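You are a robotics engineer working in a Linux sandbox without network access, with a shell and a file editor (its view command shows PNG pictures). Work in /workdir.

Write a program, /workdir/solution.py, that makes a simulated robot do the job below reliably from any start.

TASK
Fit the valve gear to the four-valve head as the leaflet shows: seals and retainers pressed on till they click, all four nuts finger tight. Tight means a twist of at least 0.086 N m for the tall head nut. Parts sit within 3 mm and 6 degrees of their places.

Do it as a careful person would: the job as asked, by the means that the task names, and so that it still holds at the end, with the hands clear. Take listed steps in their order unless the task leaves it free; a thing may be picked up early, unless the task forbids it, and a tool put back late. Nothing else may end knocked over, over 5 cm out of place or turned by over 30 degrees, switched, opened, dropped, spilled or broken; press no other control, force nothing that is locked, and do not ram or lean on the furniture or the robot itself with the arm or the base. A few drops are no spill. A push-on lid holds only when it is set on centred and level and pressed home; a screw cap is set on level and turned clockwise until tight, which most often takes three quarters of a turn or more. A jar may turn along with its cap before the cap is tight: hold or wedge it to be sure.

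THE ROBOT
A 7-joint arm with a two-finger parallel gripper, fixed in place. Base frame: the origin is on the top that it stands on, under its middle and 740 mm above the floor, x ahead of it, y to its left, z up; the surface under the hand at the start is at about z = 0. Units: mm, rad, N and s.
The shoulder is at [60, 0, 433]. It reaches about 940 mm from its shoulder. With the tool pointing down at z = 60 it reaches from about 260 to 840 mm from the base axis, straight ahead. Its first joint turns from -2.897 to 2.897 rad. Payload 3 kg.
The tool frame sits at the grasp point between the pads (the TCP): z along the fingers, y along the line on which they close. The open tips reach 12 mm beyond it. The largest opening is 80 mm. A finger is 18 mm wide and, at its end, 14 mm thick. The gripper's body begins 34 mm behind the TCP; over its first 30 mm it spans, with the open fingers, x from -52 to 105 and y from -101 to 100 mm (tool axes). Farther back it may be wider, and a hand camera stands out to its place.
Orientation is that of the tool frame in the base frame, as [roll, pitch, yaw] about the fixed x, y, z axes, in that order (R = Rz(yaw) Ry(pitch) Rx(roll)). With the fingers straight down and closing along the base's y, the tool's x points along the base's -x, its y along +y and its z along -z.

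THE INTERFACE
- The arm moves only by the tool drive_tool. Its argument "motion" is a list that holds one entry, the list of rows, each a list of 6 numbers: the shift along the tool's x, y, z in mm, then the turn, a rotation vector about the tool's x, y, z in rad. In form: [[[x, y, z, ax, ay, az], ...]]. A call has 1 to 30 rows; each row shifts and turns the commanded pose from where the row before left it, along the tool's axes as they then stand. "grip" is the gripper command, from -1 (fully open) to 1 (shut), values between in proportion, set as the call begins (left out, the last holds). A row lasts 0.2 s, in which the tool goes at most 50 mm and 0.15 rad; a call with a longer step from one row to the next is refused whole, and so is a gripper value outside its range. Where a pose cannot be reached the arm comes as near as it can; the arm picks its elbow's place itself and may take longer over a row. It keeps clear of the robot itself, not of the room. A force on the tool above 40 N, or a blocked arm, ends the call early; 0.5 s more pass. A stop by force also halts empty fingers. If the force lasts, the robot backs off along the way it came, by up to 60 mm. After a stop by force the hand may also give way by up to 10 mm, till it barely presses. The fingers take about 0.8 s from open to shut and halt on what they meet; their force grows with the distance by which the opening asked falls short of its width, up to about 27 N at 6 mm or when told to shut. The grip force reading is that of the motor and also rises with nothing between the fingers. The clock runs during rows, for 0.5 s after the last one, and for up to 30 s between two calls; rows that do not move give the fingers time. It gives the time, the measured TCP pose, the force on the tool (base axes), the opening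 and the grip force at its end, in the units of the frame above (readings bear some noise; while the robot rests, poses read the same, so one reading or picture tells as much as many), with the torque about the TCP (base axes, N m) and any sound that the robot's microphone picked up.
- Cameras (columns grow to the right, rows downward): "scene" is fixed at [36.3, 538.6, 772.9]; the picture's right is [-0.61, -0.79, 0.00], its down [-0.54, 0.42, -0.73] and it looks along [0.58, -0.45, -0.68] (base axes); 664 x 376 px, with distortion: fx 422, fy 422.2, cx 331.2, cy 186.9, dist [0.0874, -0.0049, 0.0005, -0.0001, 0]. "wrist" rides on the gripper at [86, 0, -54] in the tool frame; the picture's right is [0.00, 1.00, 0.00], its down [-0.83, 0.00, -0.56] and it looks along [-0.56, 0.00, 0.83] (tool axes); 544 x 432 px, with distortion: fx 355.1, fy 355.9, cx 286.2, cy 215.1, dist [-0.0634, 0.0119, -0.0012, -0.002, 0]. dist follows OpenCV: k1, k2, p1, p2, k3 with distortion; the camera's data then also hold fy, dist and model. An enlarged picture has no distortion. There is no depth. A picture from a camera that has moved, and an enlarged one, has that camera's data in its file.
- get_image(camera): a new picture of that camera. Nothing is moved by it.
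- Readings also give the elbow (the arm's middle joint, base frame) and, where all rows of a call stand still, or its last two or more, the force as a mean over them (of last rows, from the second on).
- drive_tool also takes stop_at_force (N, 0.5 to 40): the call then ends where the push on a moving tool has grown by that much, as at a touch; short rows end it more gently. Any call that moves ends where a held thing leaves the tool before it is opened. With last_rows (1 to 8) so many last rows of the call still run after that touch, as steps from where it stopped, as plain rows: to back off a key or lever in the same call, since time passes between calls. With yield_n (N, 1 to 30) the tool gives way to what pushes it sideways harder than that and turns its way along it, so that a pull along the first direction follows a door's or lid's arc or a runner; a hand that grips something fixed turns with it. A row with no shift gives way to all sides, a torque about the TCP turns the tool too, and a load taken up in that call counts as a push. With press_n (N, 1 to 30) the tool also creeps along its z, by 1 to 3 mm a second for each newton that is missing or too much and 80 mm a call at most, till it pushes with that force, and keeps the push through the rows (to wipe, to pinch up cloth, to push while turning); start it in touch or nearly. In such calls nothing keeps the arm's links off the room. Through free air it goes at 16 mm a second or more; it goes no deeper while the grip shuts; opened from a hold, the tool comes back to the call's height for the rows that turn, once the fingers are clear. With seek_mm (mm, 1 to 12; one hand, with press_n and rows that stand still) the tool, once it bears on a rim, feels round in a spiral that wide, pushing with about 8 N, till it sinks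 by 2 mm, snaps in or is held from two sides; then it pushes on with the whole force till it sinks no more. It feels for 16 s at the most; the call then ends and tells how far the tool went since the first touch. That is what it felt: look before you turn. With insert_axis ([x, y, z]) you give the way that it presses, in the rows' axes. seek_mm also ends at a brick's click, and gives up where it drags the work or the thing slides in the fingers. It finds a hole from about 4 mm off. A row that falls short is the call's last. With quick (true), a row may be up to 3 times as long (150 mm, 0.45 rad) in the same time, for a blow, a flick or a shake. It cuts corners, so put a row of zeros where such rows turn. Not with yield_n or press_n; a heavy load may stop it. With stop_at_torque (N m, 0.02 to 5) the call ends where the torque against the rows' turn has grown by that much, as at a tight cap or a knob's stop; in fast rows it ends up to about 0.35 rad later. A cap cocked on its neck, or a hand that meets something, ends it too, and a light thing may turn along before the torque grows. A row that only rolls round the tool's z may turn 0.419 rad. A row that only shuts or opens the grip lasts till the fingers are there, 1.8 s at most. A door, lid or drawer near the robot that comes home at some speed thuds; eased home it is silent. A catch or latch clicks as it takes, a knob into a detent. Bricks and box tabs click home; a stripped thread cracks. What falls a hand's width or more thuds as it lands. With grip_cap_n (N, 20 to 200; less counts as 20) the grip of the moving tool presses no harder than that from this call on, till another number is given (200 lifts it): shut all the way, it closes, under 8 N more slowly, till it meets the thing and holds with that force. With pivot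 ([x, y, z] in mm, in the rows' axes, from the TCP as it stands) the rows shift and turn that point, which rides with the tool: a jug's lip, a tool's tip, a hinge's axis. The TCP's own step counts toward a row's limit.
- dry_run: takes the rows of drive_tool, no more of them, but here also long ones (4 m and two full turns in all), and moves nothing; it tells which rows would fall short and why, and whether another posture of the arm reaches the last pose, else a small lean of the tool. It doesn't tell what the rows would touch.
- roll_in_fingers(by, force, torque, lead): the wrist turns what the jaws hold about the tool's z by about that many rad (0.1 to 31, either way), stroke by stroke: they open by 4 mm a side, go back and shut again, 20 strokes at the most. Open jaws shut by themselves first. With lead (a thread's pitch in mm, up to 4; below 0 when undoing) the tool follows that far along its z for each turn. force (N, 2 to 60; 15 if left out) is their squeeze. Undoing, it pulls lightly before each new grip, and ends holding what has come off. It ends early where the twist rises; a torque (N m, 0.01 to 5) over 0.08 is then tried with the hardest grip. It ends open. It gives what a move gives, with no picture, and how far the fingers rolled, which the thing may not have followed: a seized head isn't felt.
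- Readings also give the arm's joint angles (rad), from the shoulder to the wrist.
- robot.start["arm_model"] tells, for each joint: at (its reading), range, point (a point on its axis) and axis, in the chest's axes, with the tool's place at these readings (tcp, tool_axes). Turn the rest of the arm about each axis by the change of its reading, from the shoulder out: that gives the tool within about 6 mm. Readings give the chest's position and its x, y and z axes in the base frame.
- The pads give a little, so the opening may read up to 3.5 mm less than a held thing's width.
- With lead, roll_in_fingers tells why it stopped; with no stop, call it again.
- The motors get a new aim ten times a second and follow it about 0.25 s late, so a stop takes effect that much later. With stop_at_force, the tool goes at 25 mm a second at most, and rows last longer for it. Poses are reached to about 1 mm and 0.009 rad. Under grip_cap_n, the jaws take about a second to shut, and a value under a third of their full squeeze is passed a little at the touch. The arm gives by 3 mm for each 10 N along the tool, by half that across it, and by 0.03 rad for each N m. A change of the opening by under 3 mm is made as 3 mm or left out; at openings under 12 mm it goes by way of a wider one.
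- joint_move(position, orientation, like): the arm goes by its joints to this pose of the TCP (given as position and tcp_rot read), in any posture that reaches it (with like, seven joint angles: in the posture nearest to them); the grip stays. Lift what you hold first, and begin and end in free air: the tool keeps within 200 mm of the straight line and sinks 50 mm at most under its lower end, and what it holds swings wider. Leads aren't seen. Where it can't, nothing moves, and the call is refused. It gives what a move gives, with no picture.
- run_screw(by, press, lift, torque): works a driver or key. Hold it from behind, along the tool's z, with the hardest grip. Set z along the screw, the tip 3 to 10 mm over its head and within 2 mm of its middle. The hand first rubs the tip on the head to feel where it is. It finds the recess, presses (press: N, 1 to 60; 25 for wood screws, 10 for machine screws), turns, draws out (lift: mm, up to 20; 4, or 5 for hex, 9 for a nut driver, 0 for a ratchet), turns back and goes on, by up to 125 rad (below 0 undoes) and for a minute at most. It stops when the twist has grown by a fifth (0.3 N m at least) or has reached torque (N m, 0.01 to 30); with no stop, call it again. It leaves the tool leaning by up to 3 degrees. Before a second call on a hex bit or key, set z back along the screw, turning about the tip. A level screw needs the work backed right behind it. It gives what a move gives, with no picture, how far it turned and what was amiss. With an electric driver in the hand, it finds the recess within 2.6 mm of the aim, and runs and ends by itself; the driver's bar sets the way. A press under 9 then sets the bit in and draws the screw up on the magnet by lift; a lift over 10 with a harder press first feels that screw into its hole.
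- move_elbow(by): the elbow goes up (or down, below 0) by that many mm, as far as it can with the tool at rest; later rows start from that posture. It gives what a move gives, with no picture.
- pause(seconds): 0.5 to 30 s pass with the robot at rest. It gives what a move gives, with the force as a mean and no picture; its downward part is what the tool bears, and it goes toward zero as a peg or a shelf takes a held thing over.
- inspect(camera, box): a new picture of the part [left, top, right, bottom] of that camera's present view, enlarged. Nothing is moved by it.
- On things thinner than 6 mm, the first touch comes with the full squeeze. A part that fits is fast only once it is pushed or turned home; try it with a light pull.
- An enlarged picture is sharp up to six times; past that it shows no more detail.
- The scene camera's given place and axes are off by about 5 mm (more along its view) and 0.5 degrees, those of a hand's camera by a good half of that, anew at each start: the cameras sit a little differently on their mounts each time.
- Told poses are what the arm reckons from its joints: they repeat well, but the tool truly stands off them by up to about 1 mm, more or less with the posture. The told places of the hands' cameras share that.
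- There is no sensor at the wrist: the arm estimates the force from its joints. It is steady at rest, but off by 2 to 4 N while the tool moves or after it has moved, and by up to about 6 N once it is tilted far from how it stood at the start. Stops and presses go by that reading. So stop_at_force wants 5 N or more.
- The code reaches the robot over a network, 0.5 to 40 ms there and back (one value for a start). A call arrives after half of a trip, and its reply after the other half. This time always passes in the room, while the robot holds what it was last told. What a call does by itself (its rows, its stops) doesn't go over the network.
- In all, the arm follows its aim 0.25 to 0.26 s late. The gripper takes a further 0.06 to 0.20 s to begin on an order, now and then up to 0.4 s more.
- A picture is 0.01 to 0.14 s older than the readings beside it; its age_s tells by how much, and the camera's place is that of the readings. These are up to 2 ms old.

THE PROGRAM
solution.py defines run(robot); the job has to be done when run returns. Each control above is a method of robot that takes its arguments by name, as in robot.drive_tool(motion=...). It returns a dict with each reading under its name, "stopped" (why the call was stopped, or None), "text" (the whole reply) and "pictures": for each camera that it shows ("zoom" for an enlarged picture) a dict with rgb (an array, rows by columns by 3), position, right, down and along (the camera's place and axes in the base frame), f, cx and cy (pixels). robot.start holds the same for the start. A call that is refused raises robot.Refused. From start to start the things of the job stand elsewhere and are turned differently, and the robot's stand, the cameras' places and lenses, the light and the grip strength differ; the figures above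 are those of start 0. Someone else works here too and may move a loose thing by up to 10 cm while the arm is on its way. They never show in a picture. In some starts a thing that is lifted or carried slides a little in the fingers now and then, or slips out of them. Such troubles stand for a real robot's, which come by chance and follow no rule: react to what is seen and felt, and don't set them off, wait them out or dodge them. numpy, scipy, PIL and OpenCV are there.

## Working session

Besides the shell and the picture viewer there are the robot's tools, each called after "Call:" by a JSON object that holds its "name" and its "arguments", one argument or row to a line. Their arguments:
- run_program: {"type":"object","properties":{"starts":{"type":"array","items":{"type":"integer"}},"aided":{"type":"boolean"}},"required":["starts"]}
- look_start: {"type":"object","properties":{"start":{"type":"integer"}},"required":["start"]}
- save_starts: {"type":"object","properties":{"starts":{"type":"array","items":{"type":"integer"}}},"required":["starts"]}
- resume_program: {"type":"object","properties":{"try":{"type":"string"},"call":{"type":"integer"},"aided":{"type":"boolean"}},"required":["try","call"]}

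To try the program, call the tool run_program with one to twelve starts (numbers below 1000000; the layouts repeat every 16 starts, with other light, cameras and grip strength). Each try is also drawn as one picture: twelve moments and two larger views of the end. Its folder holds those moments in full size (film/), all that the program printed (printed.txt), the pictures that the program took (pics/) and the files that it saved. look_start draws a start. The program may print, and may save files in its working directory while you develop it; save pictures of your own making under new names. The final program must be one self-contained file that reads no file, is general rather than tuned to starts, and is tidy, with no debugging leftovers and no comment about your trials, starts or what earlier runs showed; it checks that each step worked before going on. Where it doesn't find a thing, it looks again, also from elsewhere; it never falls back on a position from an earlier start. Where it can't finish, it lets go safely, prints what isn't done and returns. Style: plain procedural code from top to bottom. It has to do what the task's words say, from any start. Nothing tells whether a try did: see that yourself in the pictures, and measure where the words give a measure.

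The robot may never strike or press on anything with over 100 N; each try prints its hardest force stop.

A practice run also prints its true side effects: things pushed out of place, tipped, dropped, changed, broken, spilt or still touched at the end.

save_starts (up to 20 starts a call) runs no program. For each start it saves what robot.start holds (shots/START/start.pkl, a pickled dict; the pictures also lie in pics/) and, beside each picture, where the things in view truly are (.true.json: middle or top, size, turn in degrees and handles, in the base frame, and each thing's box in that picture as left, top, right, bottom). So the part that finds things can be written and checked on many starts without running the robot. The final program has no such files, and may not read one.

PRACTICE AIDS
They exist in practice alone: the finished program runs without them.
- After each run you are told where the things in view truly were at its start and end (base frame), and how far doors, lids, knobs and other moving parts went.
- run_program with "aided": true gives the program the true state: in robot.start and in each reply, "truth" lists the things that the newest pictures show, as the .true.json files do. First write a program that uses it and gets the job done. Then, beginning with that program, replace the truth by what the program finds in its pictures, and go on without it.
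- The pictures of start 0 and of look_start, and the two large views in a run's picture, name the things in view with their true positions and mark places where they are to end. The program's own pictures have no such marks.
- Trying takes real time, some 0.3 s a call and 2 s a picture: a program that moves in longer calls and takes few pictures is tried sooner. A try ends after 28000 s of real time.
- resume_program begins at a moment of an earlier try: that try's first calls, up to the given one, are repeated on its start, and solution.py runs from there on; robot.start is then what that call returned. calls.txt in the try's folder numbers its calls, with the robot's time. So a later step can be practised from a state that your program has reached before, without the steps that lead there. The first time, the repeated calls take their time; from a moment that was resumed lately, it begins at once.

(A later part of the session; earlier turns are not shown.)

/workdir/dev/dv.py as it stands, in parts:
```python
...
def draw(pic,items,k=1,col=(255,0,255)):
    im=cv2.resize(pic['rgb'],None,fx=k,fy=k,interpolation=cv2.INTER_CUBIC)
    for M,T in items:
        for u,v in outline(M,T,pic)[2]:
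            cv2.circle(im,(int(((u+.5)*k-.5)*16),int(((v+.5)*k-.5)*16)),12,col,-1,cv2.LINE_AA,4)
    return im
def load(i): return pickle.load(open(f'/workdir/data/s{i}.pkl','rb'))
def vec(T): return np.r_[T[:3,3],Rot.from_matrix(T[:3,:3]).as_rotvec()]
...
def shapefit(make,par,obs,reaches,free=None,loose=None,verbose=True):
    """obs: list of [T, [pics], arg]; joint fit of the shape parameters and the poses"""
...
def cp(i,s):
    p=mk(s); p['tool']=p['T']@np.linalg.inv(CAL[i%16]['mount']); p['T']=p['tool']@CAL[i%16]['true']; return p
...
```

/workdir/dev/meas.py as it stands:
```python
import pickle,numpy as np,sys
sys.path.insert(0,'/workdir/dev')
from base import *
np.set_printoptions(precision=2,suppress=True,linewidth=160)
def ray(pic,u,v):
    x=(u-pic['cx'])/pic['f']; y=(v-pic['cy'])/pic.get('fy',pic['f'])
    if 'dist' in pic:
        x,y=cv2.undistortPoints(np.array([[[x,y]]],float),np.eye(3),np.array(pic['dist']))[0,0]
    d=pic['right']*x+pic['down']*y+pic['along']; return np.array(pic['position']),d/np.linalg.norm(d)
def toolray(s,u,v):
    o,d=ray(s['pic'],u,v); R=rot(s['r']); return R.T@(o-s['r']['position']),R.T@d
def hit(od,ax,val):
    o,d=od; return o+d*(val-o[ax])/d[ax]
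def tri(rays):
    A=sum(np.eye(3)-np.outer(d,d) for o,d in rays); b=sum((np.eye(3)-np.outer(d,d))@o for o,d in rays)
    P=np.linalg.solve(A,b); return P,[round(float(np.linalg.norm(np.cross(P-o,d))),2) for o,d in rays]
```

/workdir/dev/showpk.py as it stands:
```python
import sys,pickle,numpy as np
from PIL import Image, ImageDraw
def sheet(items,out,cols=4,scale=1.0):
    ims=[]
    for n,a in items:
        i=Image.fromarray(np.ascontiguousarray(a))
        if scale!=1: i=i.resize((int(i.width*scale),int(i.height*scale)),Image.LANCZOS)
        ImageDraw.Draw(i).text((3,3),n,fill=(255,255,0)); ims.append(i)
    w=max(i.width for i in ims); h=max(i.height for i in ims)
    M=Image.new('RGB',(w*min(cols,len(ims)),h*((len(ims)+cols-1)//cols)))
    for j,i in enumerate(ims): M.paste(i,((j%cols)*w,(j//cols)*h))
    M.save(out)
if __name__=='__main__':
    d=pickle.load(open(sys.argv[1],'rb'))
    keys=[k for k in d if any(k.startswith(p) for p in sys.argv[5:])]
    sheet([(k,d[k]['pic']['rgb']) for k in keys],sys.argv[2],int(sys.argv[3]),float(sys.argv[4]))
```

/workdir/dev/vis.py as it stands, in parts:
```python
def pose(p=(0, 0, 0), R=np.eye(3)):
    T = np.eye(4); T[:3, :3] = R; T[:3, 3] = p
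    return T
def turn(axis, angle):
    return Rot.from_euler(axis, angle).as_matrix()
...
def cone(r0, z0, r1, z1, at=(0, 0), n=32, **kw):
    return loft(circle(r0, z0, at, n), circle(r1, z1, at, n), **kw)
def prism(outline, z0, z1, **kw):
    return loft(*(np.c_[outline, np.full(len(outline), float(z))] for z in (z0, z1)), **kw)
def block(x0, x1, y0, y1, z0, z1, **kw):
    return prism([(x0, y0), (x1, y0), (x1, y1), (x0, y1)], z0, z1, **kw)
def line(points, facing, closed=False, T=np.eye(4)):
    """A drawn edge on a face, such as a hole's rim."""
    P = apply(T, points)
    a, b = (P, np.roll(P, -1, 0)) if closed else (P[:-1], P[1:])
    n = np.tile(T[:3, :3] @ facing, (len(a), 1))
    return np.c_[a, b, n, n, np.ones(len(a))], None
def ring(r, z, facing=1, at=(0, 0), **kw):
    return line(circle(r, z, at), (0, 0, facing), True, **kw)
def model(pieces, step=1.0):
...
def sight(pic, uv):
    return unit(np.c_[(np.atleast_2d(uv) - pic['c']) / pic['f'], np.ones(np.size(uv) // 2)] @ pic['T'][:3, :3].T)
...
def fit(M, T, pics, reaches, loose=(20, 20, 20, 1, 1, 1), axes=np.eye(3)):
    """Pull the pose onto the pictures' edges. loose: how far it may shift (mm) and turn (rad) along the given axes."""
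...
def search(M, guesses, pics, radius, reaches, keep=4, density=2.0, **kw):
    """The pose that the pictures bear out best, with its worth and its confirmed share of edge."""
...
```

View /tmp/m.png

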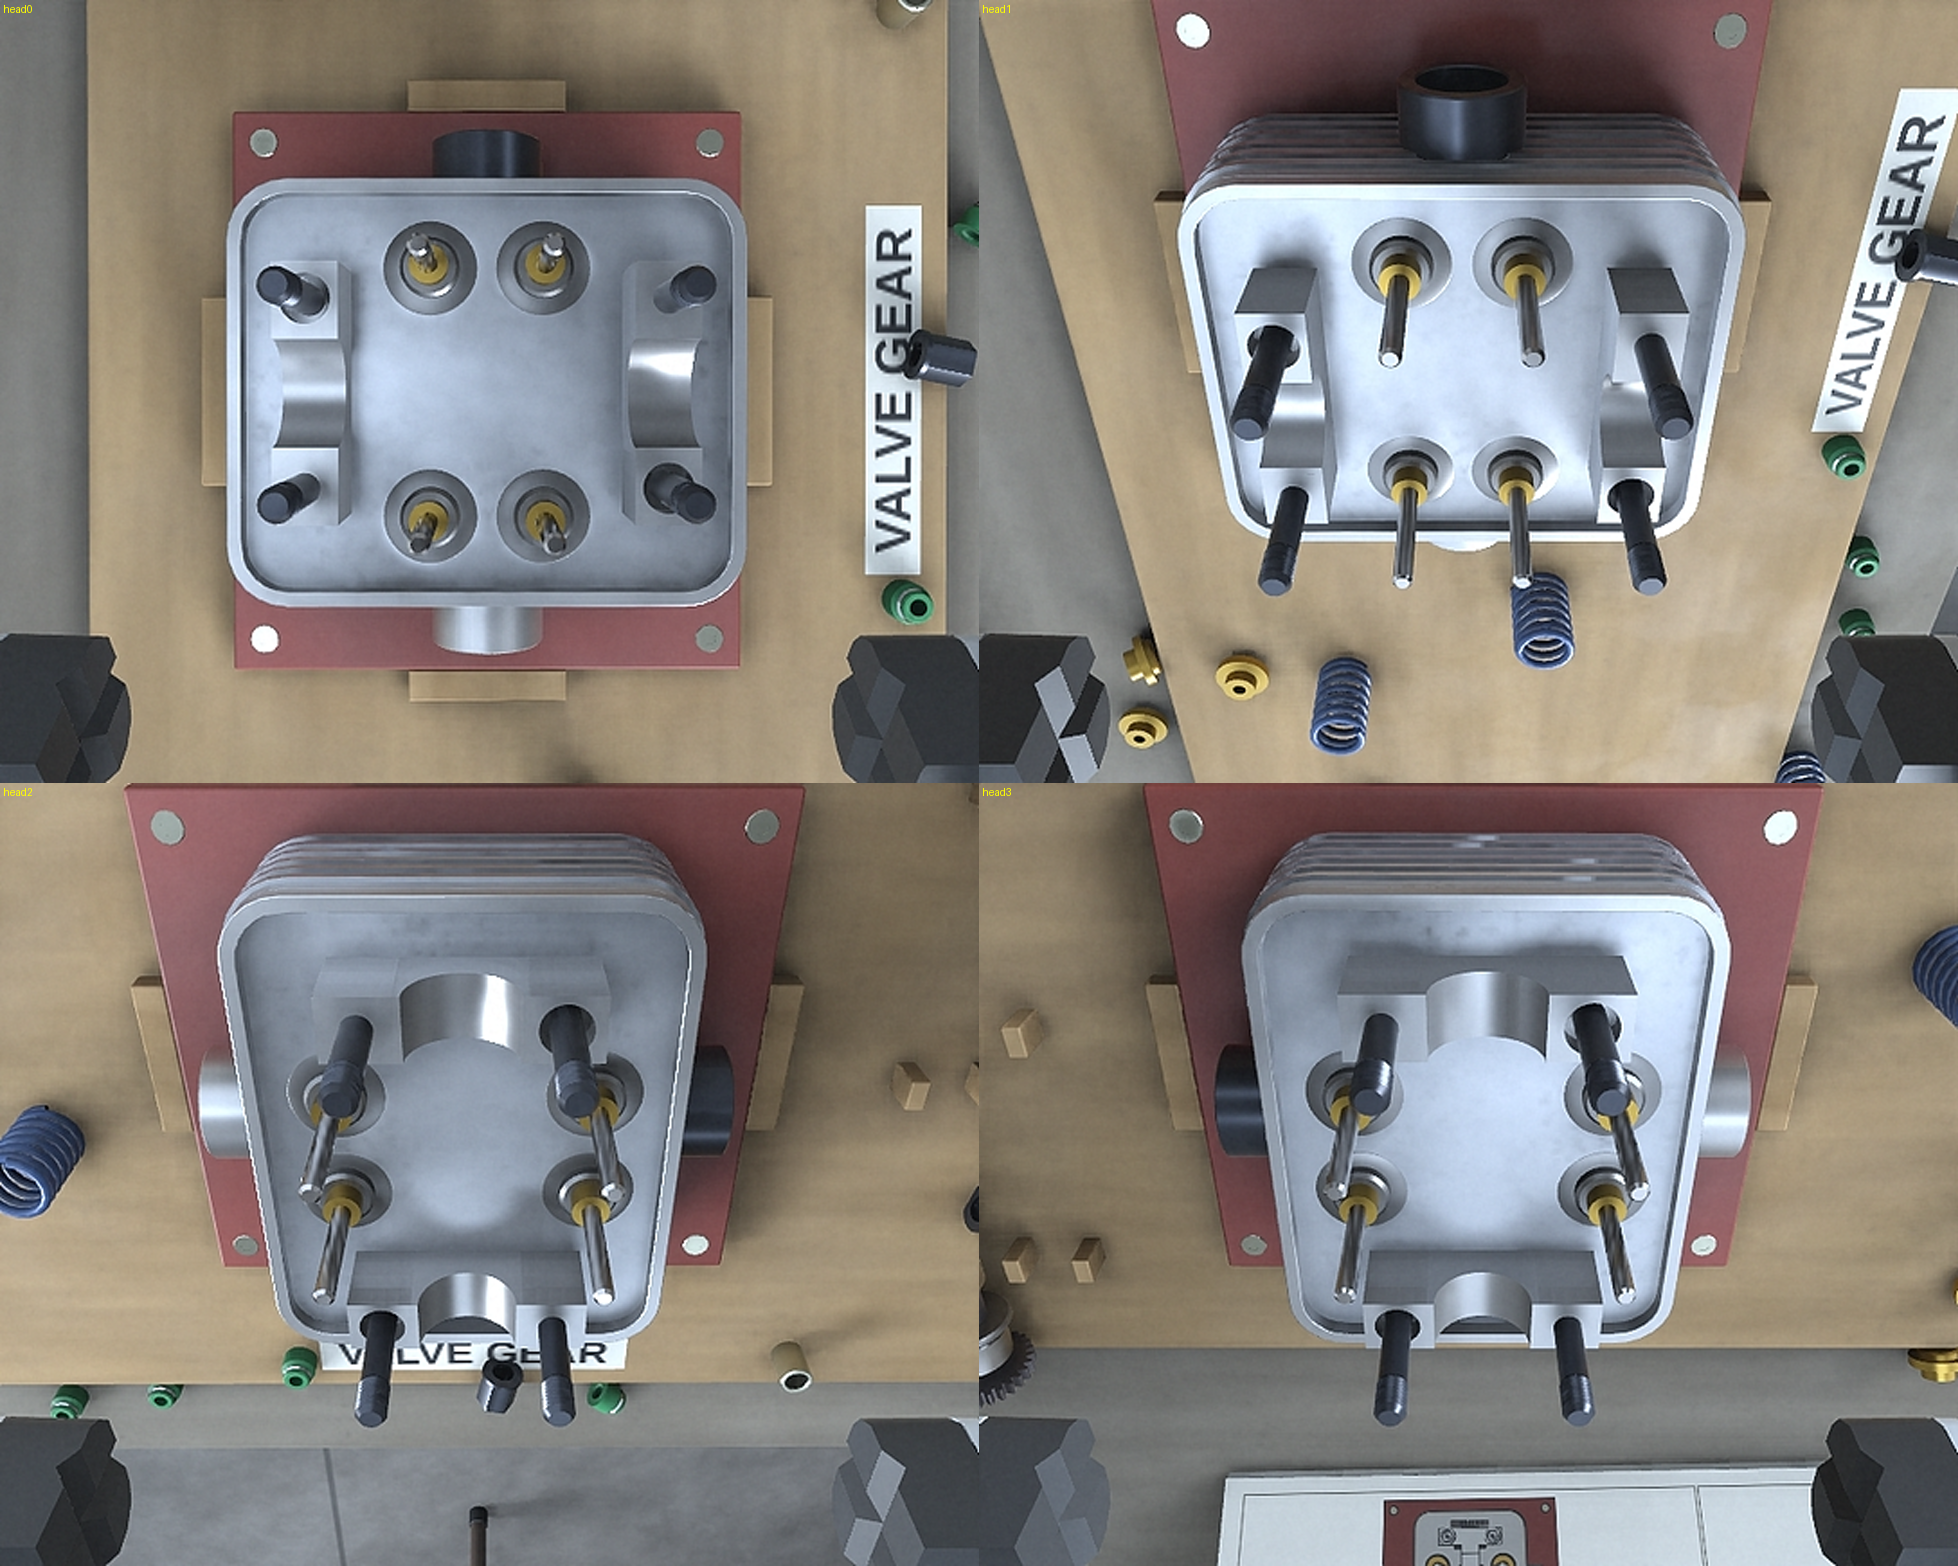

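```bash
cd /workdir/dev; python3 - <<'EOF'
from dv import *
d=load(2)
P=[cp(2,d['head%d'%i]) for i in range(4)]
def R(i,U,V):
    u=(U-(i%2)*979+.5)/1.8-.5; v=(V-(i//2)*783+.5)/1.8-.5
    return P[i]['T'][:3,3],sight(P[i],(u,v))[0]
F={'stem++':[R(0,416,243),R(1,1389,360),R(2,613,1194),R(3,1345,1296)],
'stem--':[R(0,555,546),R(1,1522,583),R(2,323,1297),R(3,1639,1194)],
'stud++':[R(0,273,284),R(1,1248,429),R(2,578,1103),R(3,1389,1417)],
'stud--':[R(0,698,504),R(1,1650,586),R(2,370,1417),R(3,1612,1103)],
'screw++':[R(0,263,143),R(1,1193,31),R(2,762,827),R(3,1254,1245)],
'screw--':[R(0,708,638),R(2,245,1245),R(3,1780,827)],
'plate++':[R(0,234,113),R(2,803,789),R(3,1238,1266)],
'block++ outer':[R(0,270,262),R(1,1235,313)],
'block+- top outer':[R(1,1689,313),R(3,1339,995),R(2,586,1342)],
'block+- top inner':[R(1,1616,313),R(2,586,1305)],
'block+- foot outer':[R(1,1672,269),R(3,1347,957)],
'saddle':[R(3,1426,995),R(0,702,339)],
'seat++':[R(0,430,268),R(1,1401,263)],
'guide top++':[R(0,427,262),R(1,1399,280)],
'peg':[R(2,914,1094),R(3,1020,1265)],
}
for k,v in F.items(): print(k,tri(v))
z=62
for k,r,z in [('rim',R(0,228,400),70),('rim',R(0,746,400),70),('rim',R(0,480,179),70),('rim',R(0,480,606),70),('rim',R(1,1460,184),70),('cleat',R(0,408,81),20),('cleat',R(0,565,110),20),('cleat',R(0,202,298),20),('label',R(0,866,206),12),('label',R(0,921,574),12),('board',R(0,88,400),12),('board',R(0,946,400),12),('port',R(0,486,654),57),('port',R(0,433,630),45),('seat r',R(0,384,268),66),('peg',R(3,1016,1046),24),('peg',R(3,1016,1270),24),('peg',R(3,1085,1270),24)]:
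    print(k,hit(r,2,z))
EOF
```

```text
stem++ (array([506.938, 195.022, 110.612]), [0.45, 0.56, 0.69, 0.83])
stem-- (array([573.134, 224.554, 110.666]), [0.36, 0.4, 0.37, 0.69])
stud++ (array([516.725, 166.076, 121.498]), [0.38, 0.38, 0.68, 0.83])
stud-- (array([563.093, 253.563, 121.641]), [0.17, 0.33, 0.48, 0.37])
screw++ (array([461.655, 140.338,  21.713]), [0.64, 0.42, 0.61, 0.66])
screw-- (array([618.427, 279.521,  21.691]), [0.56, 0.8, 0.67])
plate++ (array([453.301, 131.213,  21.9  ]), [0.86, 0.44, 1.16])
block++ outer (array([508.023, 157.508,  88.574]), [0.1, 0.1])
block+- top outer (array([508.052, 261.726,  88.987]), [0.42, 0.17, 0.39])
block+- top inner (array([508.272, 245.366,  90.546]), [0.83, 0.83])
block+- foot outer (array([507.735, 262.021,  67.853]), [0.35, 0.35])
saddle (array([526.904, 261.965,  89.308]), [0.32, 0.32])
seat++ (array([506.839, 194.642,  65.965]), [0.12, 0.12])
guide top++ (array([506.511, 194.607,  75.686]), [0.02, 0.02])
peg (array([426.609, 187.829,  85.826]), [7.54, 7.54])
rim [541.739 141.755  70.   ]
rim [542.396 277.869  70.   ]
rim [484.09 208.26  70.  ]
rim [596.29  207.709  70.   ]
rim [484.645 209.438  70.   ]
cleat [442.144 185.21   20.   ]
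cleat [451.515 234.715  20.   ]
cleat [510.253 119.703  20.   ]
label [480.723 332.895  12.   ]
label [600.397 350.602  12.   ]
board [542.453  79.94   12.   ]
board [543.798 358.79   12.   ]
port [612.74  209.153  57.   ]
port [609.173 193.74   45.   ]
seat r [506.788 182.496  66.   ]
peg [401.118 218.358  24.   ]
peg [377.468 132.1    24.   ]
peg [401.521 131.972  24.   ]
```

```bash
cd /workdir/dev; cat > t_head.py <<'EOF'
from dv import *
def rounded(a,b,r):
    t=np.linspace(0,np.pi/2,7)
    return np.concatenate([np.c_[sx*(a-r)+r*np.cos(t+k*np.pi/2),sy*(b-r)+r*np.sin(t+k*np.pi/2)] for k,(sx,sy) in enumerate([(1,1),(-1,1),(-1,-1),(1,-1)])])
def head(p,_=None):
    o=[block(-p['px'],p['px'],-p['py'],p['py'],12,p['pz'],rims=(0,1),sides=False),
       prism(rounded(p['bx'],p['by'],p['br']),22,66,rims=(0,0),sides=False),
       line(np.c_[rounded(p['bx'],p['by'],p['br']),np.full(28,p['bz'])],(0,0,1),True),
       line(np.c_[rounded(p['ix'],p['iy'],p['ir']),np.full(28,p['bz'])],(0,0,1),True)]
    for sx in(-1,1):
        o.append(cone(15,50,15,70,rims=(0,0),sides=False,T=pose((0,0,44),turn('y',sx*np.pi/2))))
        for sy in(-1,1):
            o.append(ring(p['scr'],p['scz'],at=(sx*p['scx'],sy*p['scy'])))
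            a=(sx*p['vx'],sy*p['vy'])
            o+=[ring(p['seatr'],p['seatz'],at=a),cone(p['lr'],67,p['lr'],p['lz'],a,rims=(0,1)),cone(p['gr'],p['lz'],p['gr'],p['gz'],a,rims=(0,1)),
                cone(p['vr'],p['gz'],p['vr'],p['vc'],a,rims=(0,0)),cone(p['vr'],p['vc'],p['vt'],p['vz'],a,rims=(0,1))]
            a=(sx*p['sx'],sy*p['sy'])
            o+=[cone(p['sr'],p['kz'],p['sr'],p['sc'],a,rims=(sx!=sy,0)),cone(p['sr'],p['sc'],p['st'],p['sz'],a,rims=(0,1)),
                block(sx*p['kx0'],sx*p['kx'],sy*p['ky0'],sy*p['ky'],66,p['kz'],rims=(0,1),sides=False)]
            if sx==sy: o.append(ring(p['cb'],p['kz'],at=a))
        o.append(block(-13,13,sx*36,sx*52,66,77,rims=(0,0),sides=False))
    return model(o,1.0)
P0=dict(px=86,py=78,pz=22,bx=56,by=68,br=18,bz=70,ix=53,iy=65,ir=15,scr=4,scz=22,scx=78,scy=70,vx=33,vy=15,seatr=12,seatz=66.5,lr=7.5,lz=69,gr=4.7,gz=76,vr=2.5,vc=109.6,vt=1.7,vz=110.6,sx=23,sy=44,sr=4,kz=89,sc=120,st=2.9,sz=121.5,kx0=13,kx=32,ky0=36,ky=52,cb=6.3)
if __name__=='__main__':
    p=dict(P0); M=head(p); obs=[]; ims=[]; info=[]
    for i in range(16):
        d=load(i); x,y,a=d['board']
        pics=[cp(i,d[k]) for k in d if k.startswith('head')]
        s,f,T=search(M,[pose((x,y,0),turn('z',a+b)) for b in(-.04,0,.04)],pics,25,[2,1.5,1,0.6],keep=1,density=1)
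        print(i,vec(T),round(f,2))
        for q in pics:
            obs.append([fit(M,T,[q],[1,.6,.4,.3]),[q],0]); info.append(i)
    shapefit(head,p,obs,[0.7,0.5,.4,.3,.25],free=[k for k in p if k not in('sy','kz')])
    M=head(p)
    pickle.dump((p,[(i,o[0],o[1][0]['T'],o[1][0]['tool']) for i,o in zip(info,obs)]),open('../data/head.pkl','wb'))
    sheet([('',draw(o[1][0],[(M,o[0])],1.8)) for o in obs[10:12]],'/tmp/m.png',2)
EOF
time python3 t_head.py
```

```text
0 [539.482   5.977   0.686   0.008   0.003  -0.005] 0.38
1 [439.253 310.125   0.353   0.002   0.003  -0.001] 0.56
2 [539.948 210.188   0.95    0.005   0.001  -0.006] 0.64
3 [437.898 256.129  -0.579  -0.002  -0.018  -0.003] 0.33
4 [ 256.202 -438.83    -0.705    0.009   -0.003    1.569] 0.4
5 [490.05  206.1     0.693   0.007   0.     -0.006] 0.37
6 [ 494.245 -132.461   -0.279    0.018    0.008    2.356] 0.34
7 [ 206.288 -439.068   -0.202    0.007   -0.006    1.567] 0.38
8 [489.759 256.987   0.706   0.007   0.004   0.002] 0.41
9 [ 490.455 -129.398   -1.386   -0.006   -0.012    2.352] 0.33
10 [545.755 178.085  -0.339  -0.01    0.018   0.781] 0.38
11 [ 457.309 -234.012   -0.897    0.007   -0.016    2.353] 0.36
12 [ 458.46  -166.307   -0.444    0.003   -0.02     2.364] 0.31
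13 [490.323 209.561  -0.005  -0.001  -0.001  -0.002] 0.62
14 [439.308 205.114   0.094   0.011   0.006  -0.001] 0.31
15 [488.922 256.763   0.378   0.002   0.011  -0.001] 0.37
px=86.41(0.01) py=78.08(0.01) pz=22.58(0.02) bx=55.99(0.01) by=67.99(0.01) br=17.54(0.02) bz=70.54(0.01) ix=52.41(0.01) iy=64.38(0.01) ir=13.06(0.02) scr=4.05(1.83) scz=21.85(1.83) scx=77.97(1.83) scy=69.98(1.83) vx=32.98(0.00) vy=14.98(0.00) seatr=12.21(0.00) seatz=66.68(0.01) lr=7.89(0.00) lz=68.98(0.01) gr=4.97(0.00) gz=75.96(0.02) vr=2.42(0.00) vc=109.07(0.13) vt=1.68(0.01) vz=110.12(0.02) sx=23.04(0.00) sr=3.82(0.00) sc=119.62(0.08) st=2.82(0.01) sz=121.08(0.02) kx0=13.14(0.01) kx=32.05(0.01) ky0=35.93(0.01) ky=52.06(0.01) cb=6.16(0.01)
real	0m42.405s
user	0m55.959s
sys	0m0.891s
```

View /tmp/m.png

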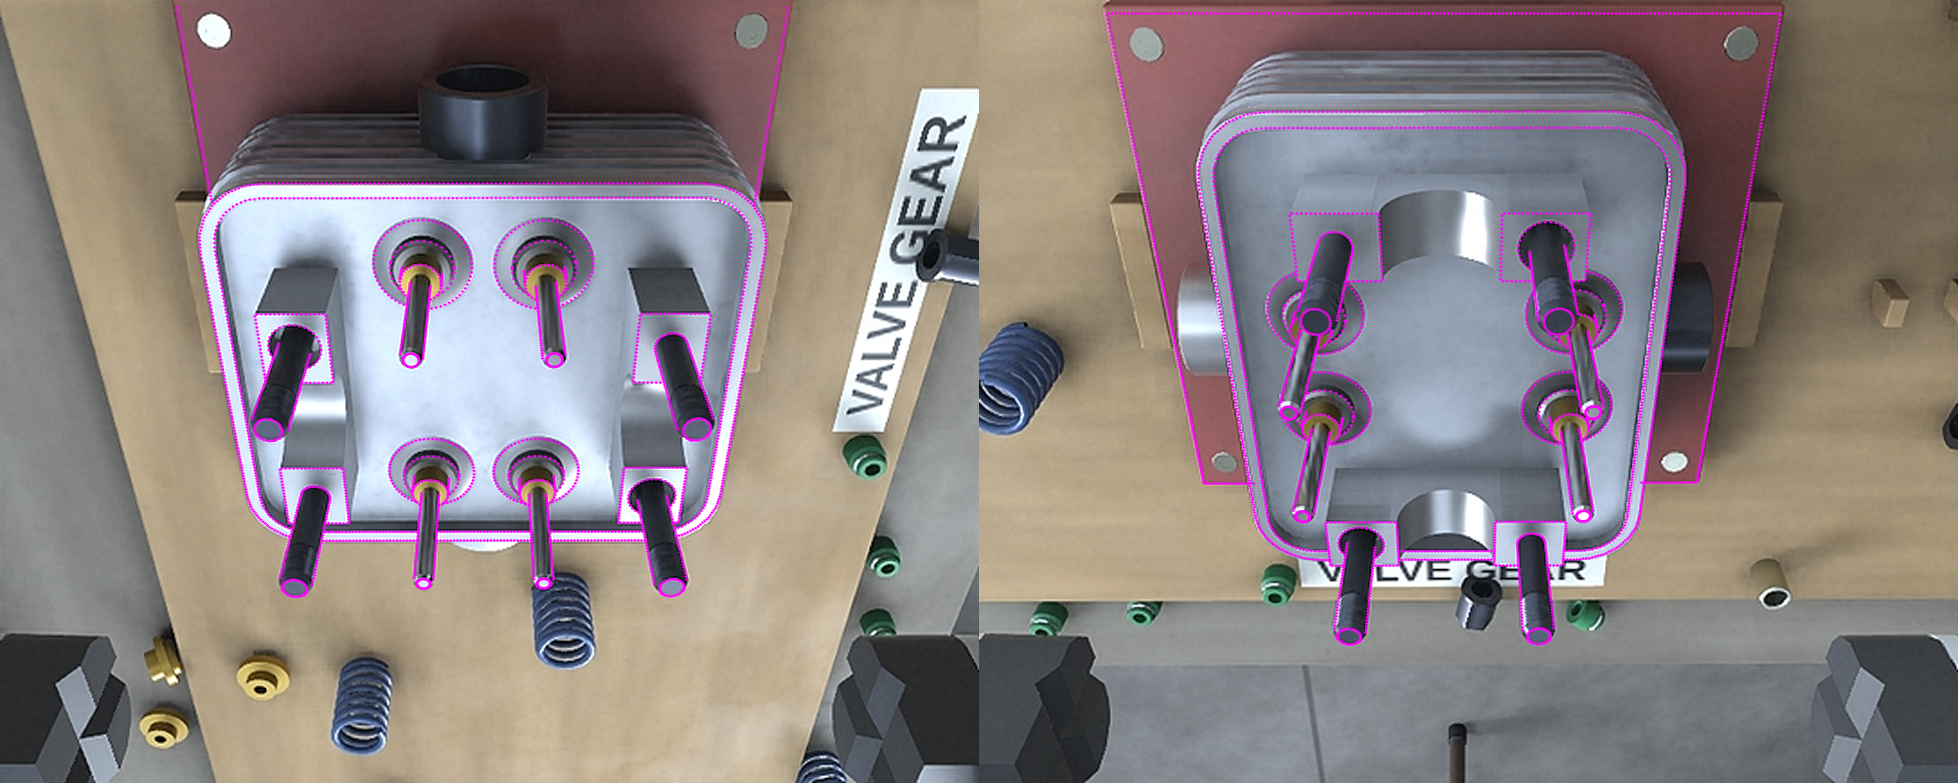

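```bash
cd /workdir && ls -la . dev data
```

```text
.:
total 48
drwxr-xr-x  8 agent agent 4096 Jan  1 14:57 .
drwxr-xr-x 22 root  root  4096 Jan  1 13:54 ..
drwxr-xr-x  2 agent agent 4096 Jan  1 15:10 data
drwxr-xr-x  2 agent agent 4096 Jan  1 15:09 dev
drwxr-xr-x  2 agent agent 4096 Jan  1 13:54 pics
drwxr-xr-x 23 agent agent 4096 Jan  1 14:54 runs
drwxr-xr-x 18 agent agent 4096 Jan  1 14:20 shots
-rw-r--r--  1 agent agent 9162 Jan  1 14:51 solution.py
drwxr-xr-x  3 agent agent 4096 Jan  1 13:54 start0

data:
total 547388
drwxr-xr-x 2 agent agent     4096 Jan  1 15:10 .
drwxr-xr-x 8 agent agent     4096 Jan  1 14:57 ..
-rw-r--r-- 1 agent agent     5413 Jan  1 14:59 cal.pkl
-rw-r--r-- 1 agent agent    36919 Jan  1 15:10 head.pkl
-rw-r--r-- 1 agent agent 35559684 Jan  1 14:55 s0.pkl
-rw-r--r-- 1 agent agent 34138431 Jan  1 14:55 s1.pkl
-rw-r--r-- 1 agent agent 33428571 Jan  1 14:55 s10.pkl
-rw-r--r-- 1 agent agent 33429099 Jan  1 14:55 s11.pkl
-rw-r--r-- 1 agent agent 36980732 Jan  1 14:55 s12.pkl
-rw-r--r-- 1 agent agent 34138803 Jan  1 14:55 s13.pkl
-rw-r--r-- 1 agent agent 34138422 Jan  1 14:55 s14.pkl
-rw-r--r-- 1 agent agent 36270100 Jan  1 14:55 s15.pkl
-rw-r--r-- 1 agent agent 36269716 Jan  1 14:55 s2.pkl
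-rw-r--r-- 1 agent agent 33428155 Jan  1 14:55 s3.pkl
-rw-r--r-- 1 agent agent 34138826 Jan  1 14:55 s4.pkl
-rw-r--r-- 1 agent agent 37691523 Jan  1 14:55 s5.pkl
-rw-r--r-- 1 agent agent 35559302 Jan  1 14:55 s6.pkl
-rw-r--r-- 1 agent agent 35559683 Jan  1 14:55 s7.pkl
-rw-r--r-- 1 agent agent 35559289 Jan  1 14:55 s8.pkl
-rw-r--r-- 1 agent agent 34138420 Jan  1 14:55 s9.pkl

dev:
total 60
drwxr-xr-x 2 agent agent  4096 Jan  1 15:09 .
drwxr-xr-x 8 agent agent  4096 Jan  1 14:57 ..
-rw-r--r-- 1 agent agent  2330 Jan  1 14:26 base.py
-rw-r--r-- 1 agent agent  1824 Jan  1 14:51 board.py
-rw-r--r-- 1 agent agent  3433 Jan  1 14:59 dv.py
-rw-r--r-- 1 agent agent  2135 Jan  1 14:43 kin.py
-rw-r--r-- 1 agent agent   835 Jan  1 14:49 meas.py
-rw-r--r-- 1 agent agent   651 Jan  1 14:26 mont.py
-rw-r--r-- 1 agent agent   800 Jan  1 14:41 showpk.py
-rw-r--r-- 1 agent agent  1388 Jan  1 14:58 t_fing.py
-rw-r--r-- 1 agent agent   539 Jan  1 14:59 t_fing2.py
-rw-r--r-- 1 agent agent  2531 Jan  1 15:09 t_head.py
-rw-r--r-- 1 agent agent 10081 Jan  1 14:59 vis.py
```

```bash
cd /workdir && cat dev/base.py dev/kin.py dev/board.py
```

```text
import numpy as np, cv2, pickle, time
from scipy.spatial.transform import Rotation as Rot

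S = {}
def rot(r): return Rot.from_euler('xyz', r['tcp_rot']).as_matrix()
def note(r):
    if 'position' in r and 'tcp_rot' in r:
        S['p'] = np.array(r['position'], float); S['R'] = rot(r); S['r'] = r
    return r
def down(yaw, tilt=0.0):
    """tool x points along -(cos yaw, sin yaw); tilt turns about tool y"""
    R = Rot.from_euler('z', yaw).as_matrix() @ np.diag([-1., 1, -1])
    return R @ Rot.from_euler('y', tilt).as_matrix()
def rows_to(p0, R0, p, R, step=45, turn=0.14):
    w = Rot.from_matrix(R0.T @ R).as_rotvec()
    n = int(max(1, np.ceil(np.linalg.norm(p - p0) / step), np.ceil(np.linalg.norm(w) / turn)))
    out = []
    for i in range(n):
        Ri = R0 @ Rot.from_rotvec(w * i / n).as_matrix()
        out.append([*map(float, Ri.T @ (p - p0) / n), *map(float, w / n)])
    return out
def go(robot, p, R=None, step=45, **kw):
    R = S['R'] if R is None else R
    rows = rows_to(S['p'], S['R'], np.array(p, float), R, step)
    for i in range(0, len(rows), 30):
        r = note(robot.drive_tool(motion=[rows[i:i + 30]], **kw))
        if r['stopped']: break
    return r
def brief(r):
    return {k: v for k, v in r.items() if k not in ('pictures', 'text', 'truth', 'arm_model')}
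def keep(name, r):
    with open(name + '.pkl', 'wb') as f: pickle.dump(r, f)
CAM = np.array([86., 0, -54]); ALONG = np.array([-0.5608, 0, 0.8279])
def view_pose(target, yaw, tilt, dist):
    R = down(yaw, tilt)
    return np.array(target, float) - R @ (CAM + ALONG * dist), R
def proj(pic, P):
    d = np.atleast_2d(P) - pic['position']
    z = d @ pic['along']; x = d @ pic['right'] / z; y = d @ pic['down'] / z
    if 'dist' in pic:
        k1, k2, p1, p2, k3 = pic['dist']; r2 = x * x + y * y
        g = 1 + k1 * r2 + k2 * r2 * r2 + k3 * r2 ** 3
        x, y = x * g + 2 * p1 * x * y + p2 * (r2 + 2 * x * x), y * g + p1 * (r2 + 2 * y * y) + 2 * p2 * x * y
    return np.c_[pic['f'] * x + pic['cx'], pic.get('fy', pic['f']) * y + pic['cy']]
def zoom(robot, u, v, k, camera='wrist'):
    W, H = (544, 432) if camera == 'wrist' else (664, 376)
    w, h = W / k, H / k
    l = min(max(u - w / 2, 0), W - w); t = min(max(v - h / 2, 0), H - h)
    return robot.inspect(camera=camera, box=[int(l), int(t), int(l + w), int(t + h)])
ARM = {}
def set_arm(start):
    m = start['arm_model']; c = np.array(start['chest position'], float)
    ARM.update(at=np.array(m['at']), lim=np.array(m['range']), point=np.array(m['point']) + c,
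               axis=np.array(m['axis']) / np.linalg.norm(m['axis'], axis=1)[:, None],
               tcp=np.array(m['tcp']) + c, R=Rot.from_matrix(np.array(m['tool_axes']).T).as_matrix())
def fk(Q):
    Q = np.atleast_2d(Q); n = len(Q)
    R = np.tile(np.eye(3), (n, 1, 1)); t = np.zeros((n, 3)); P = []; A = []
    for j in range(7):
        P.append(R @ ARM['point'][j] + t); A.append(R @ ARM['axis'][j])
        R = R @ Rot.from_rotvec(np.outer(Q[:, j] - ARM['at'][j], ARM['axis'][j])).as_matrix()
        t = P[-1] - R @ ARM['point'][j]
    return R @ ARM['tcp'] + t, R @ ARM['R'], np.stack(P, 1), np.stack(A, 1)
def ik(p, R, Q=None, iters=40):
    p = np.atleast_2d(p); R = np.reshape(R, (-1, 3, 3)); n = len(p)
    lo, hi = ARM['lim'].T + [[0.08], [-0.08]]
    if Q is None:
        a = np.arctan2(p[:, 1], p[:, 0] - 60)
        yaw = np.arctan2(-R[:, 0, 1], R[:, 1, 1])
        Q = np.tile([0, 0.5, 0, 2.1, 0, 0.7, 0.], (n, 1)); Q[:, 0] = a
        Q[:, 6] = (a - yaw + 0.785 + np.pi) % (2 * np.pi) - np.pi - 0.785
    Q = np.clip(np.array(np.broadcast_to(Q, (n, 7)), float), lo, hi)
    W = np.array([1, 1, 0.15, 1, 1, 1, 1.])
    for i in range(iters):
        t, T, P, A = fk(Q)
        e = np.c_[(p - t) / 300, Rot.from_matrix(R @ T.transpose(0, 2, 1)).as_rotvec()]
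        J = np.concatenate([np.cross(A, t[:, None] - P) / 300, A], 2).transpose(0, 2, 1)
        w = W * np.where((Q <= lo) | (Q >= hi), 0.05, 1)
        Jw = J * w[:, None]
        d = (Jw.transpose(0, 2, 1) @ np.linalg.solve(Jw @ J.transpose(0, 2, 1) + 3e-4 * np.eye(6), e[..., None]))[..., 0]
        Q = np.clip(Q + d / np.maximum(1, np.abs(d).max(1) / 0.35)[:, None], lo, hi)
    return Q, np.linalg.norm(e, axis=1) < 3e-3
def jmove(robot, p, R):
    Q, ok = ik(p, R)
    r = note(robot.joint_move(position=[float(v) for v in p], orientation=[float(v) for v in Rot.from_matrix(R).as_euler('xyz')], like=[float(v) for v in Q[0]]))
    return r, Q[0], ok[0]
def rectify(pic, xs, ys, z, frame=np.eye(4)):
    X, Y = np.meshgrid(xs, ys)
    P = np.c_[X.ravel(), Y.ravel(), np.full(X.size, float(z))] @ frame[:3, :3].T + frame[:3, 3]
    uv = proj(pic, P).astype(np.float32)
    d = P - pic['position']; a = d @ pic['along']
    h, w = pic['rgb'].shape[:2]
    ok = (a > 0.6 * np.linalg.norm(d, axis=1)) & (uv[:, 0] > 0) & (uv[:, 0] < w - 1) & (uv[:, 1] > 0) & (uv[:, 1] < h - 1)
    return cv2.remap(pic['rgb'], uv[:, 0].reshape(X.shape), uv[:, 1].reshape(X.shape), cv2.INTER_LINEAR), ok.reshape(X.shape)
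def find_board(pics):
    xs, ys = np.arange(-200, 1100, 5.), np.arange(-1000, 1000, 5.)
    wood = np.zeros((len(ys), len(xs)), np.float32); red = wood.copy(); n = wood + 1e-3
    for pic in pics:
        im, ok = rectify(pic, xs, ys, 14)
        r, g, b = np.log(cv2.GaussianBlur(im, (3, 3), 0).astype(np.float32) + 8).transpose(2, 0, 1)
        y = g - b - np.median((g - b)[ok]); c = r - g - np.median((r - g)[ok])
        wood += ok * np.where((y > 0.14) & (c > 0.03) & (c < 0.35), 1, -0.5)
        red += ok * ((c > 0.25) & (y < 0.14)); n += ok
    wood /= n; red /= n
    X, Y = np.meshgrid(np.arange(-90, 91) * 5., np.arange(-90, 91) * 5.)
    best = (-1e9,)
    for a in np.radians(np.arange(0, 180, 2.5)):
        u, v = np.abs(X * np.cos(a) + Y * np.sin(a)), np.abs(Y * np.cos(a) - X * np.sin(a))
        plate = (u < 90) & (v < 90)
        k = np.where((u < 355) & (v < 143), 1., 0) - 1.0 * ((u < 385) & (v < 173)) * ((u > 360) | (v > 148))
        s = cv2.filter2D(wood, -1, (k * ~plate).astype(np.float32), borderType=cv2.BORDER_CONSTANT) + 3 * cv2.filter2D(red, -1, plate.astype(np.float32), borderType=cv2.BORDER_CONSTANT)
        i, j = np.unravel_index(s.argmax(), s.shape)
        if s[i, j] > best[0]: best = (float(s[i, j]), xs[j], ys[i], a)
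    return best
```

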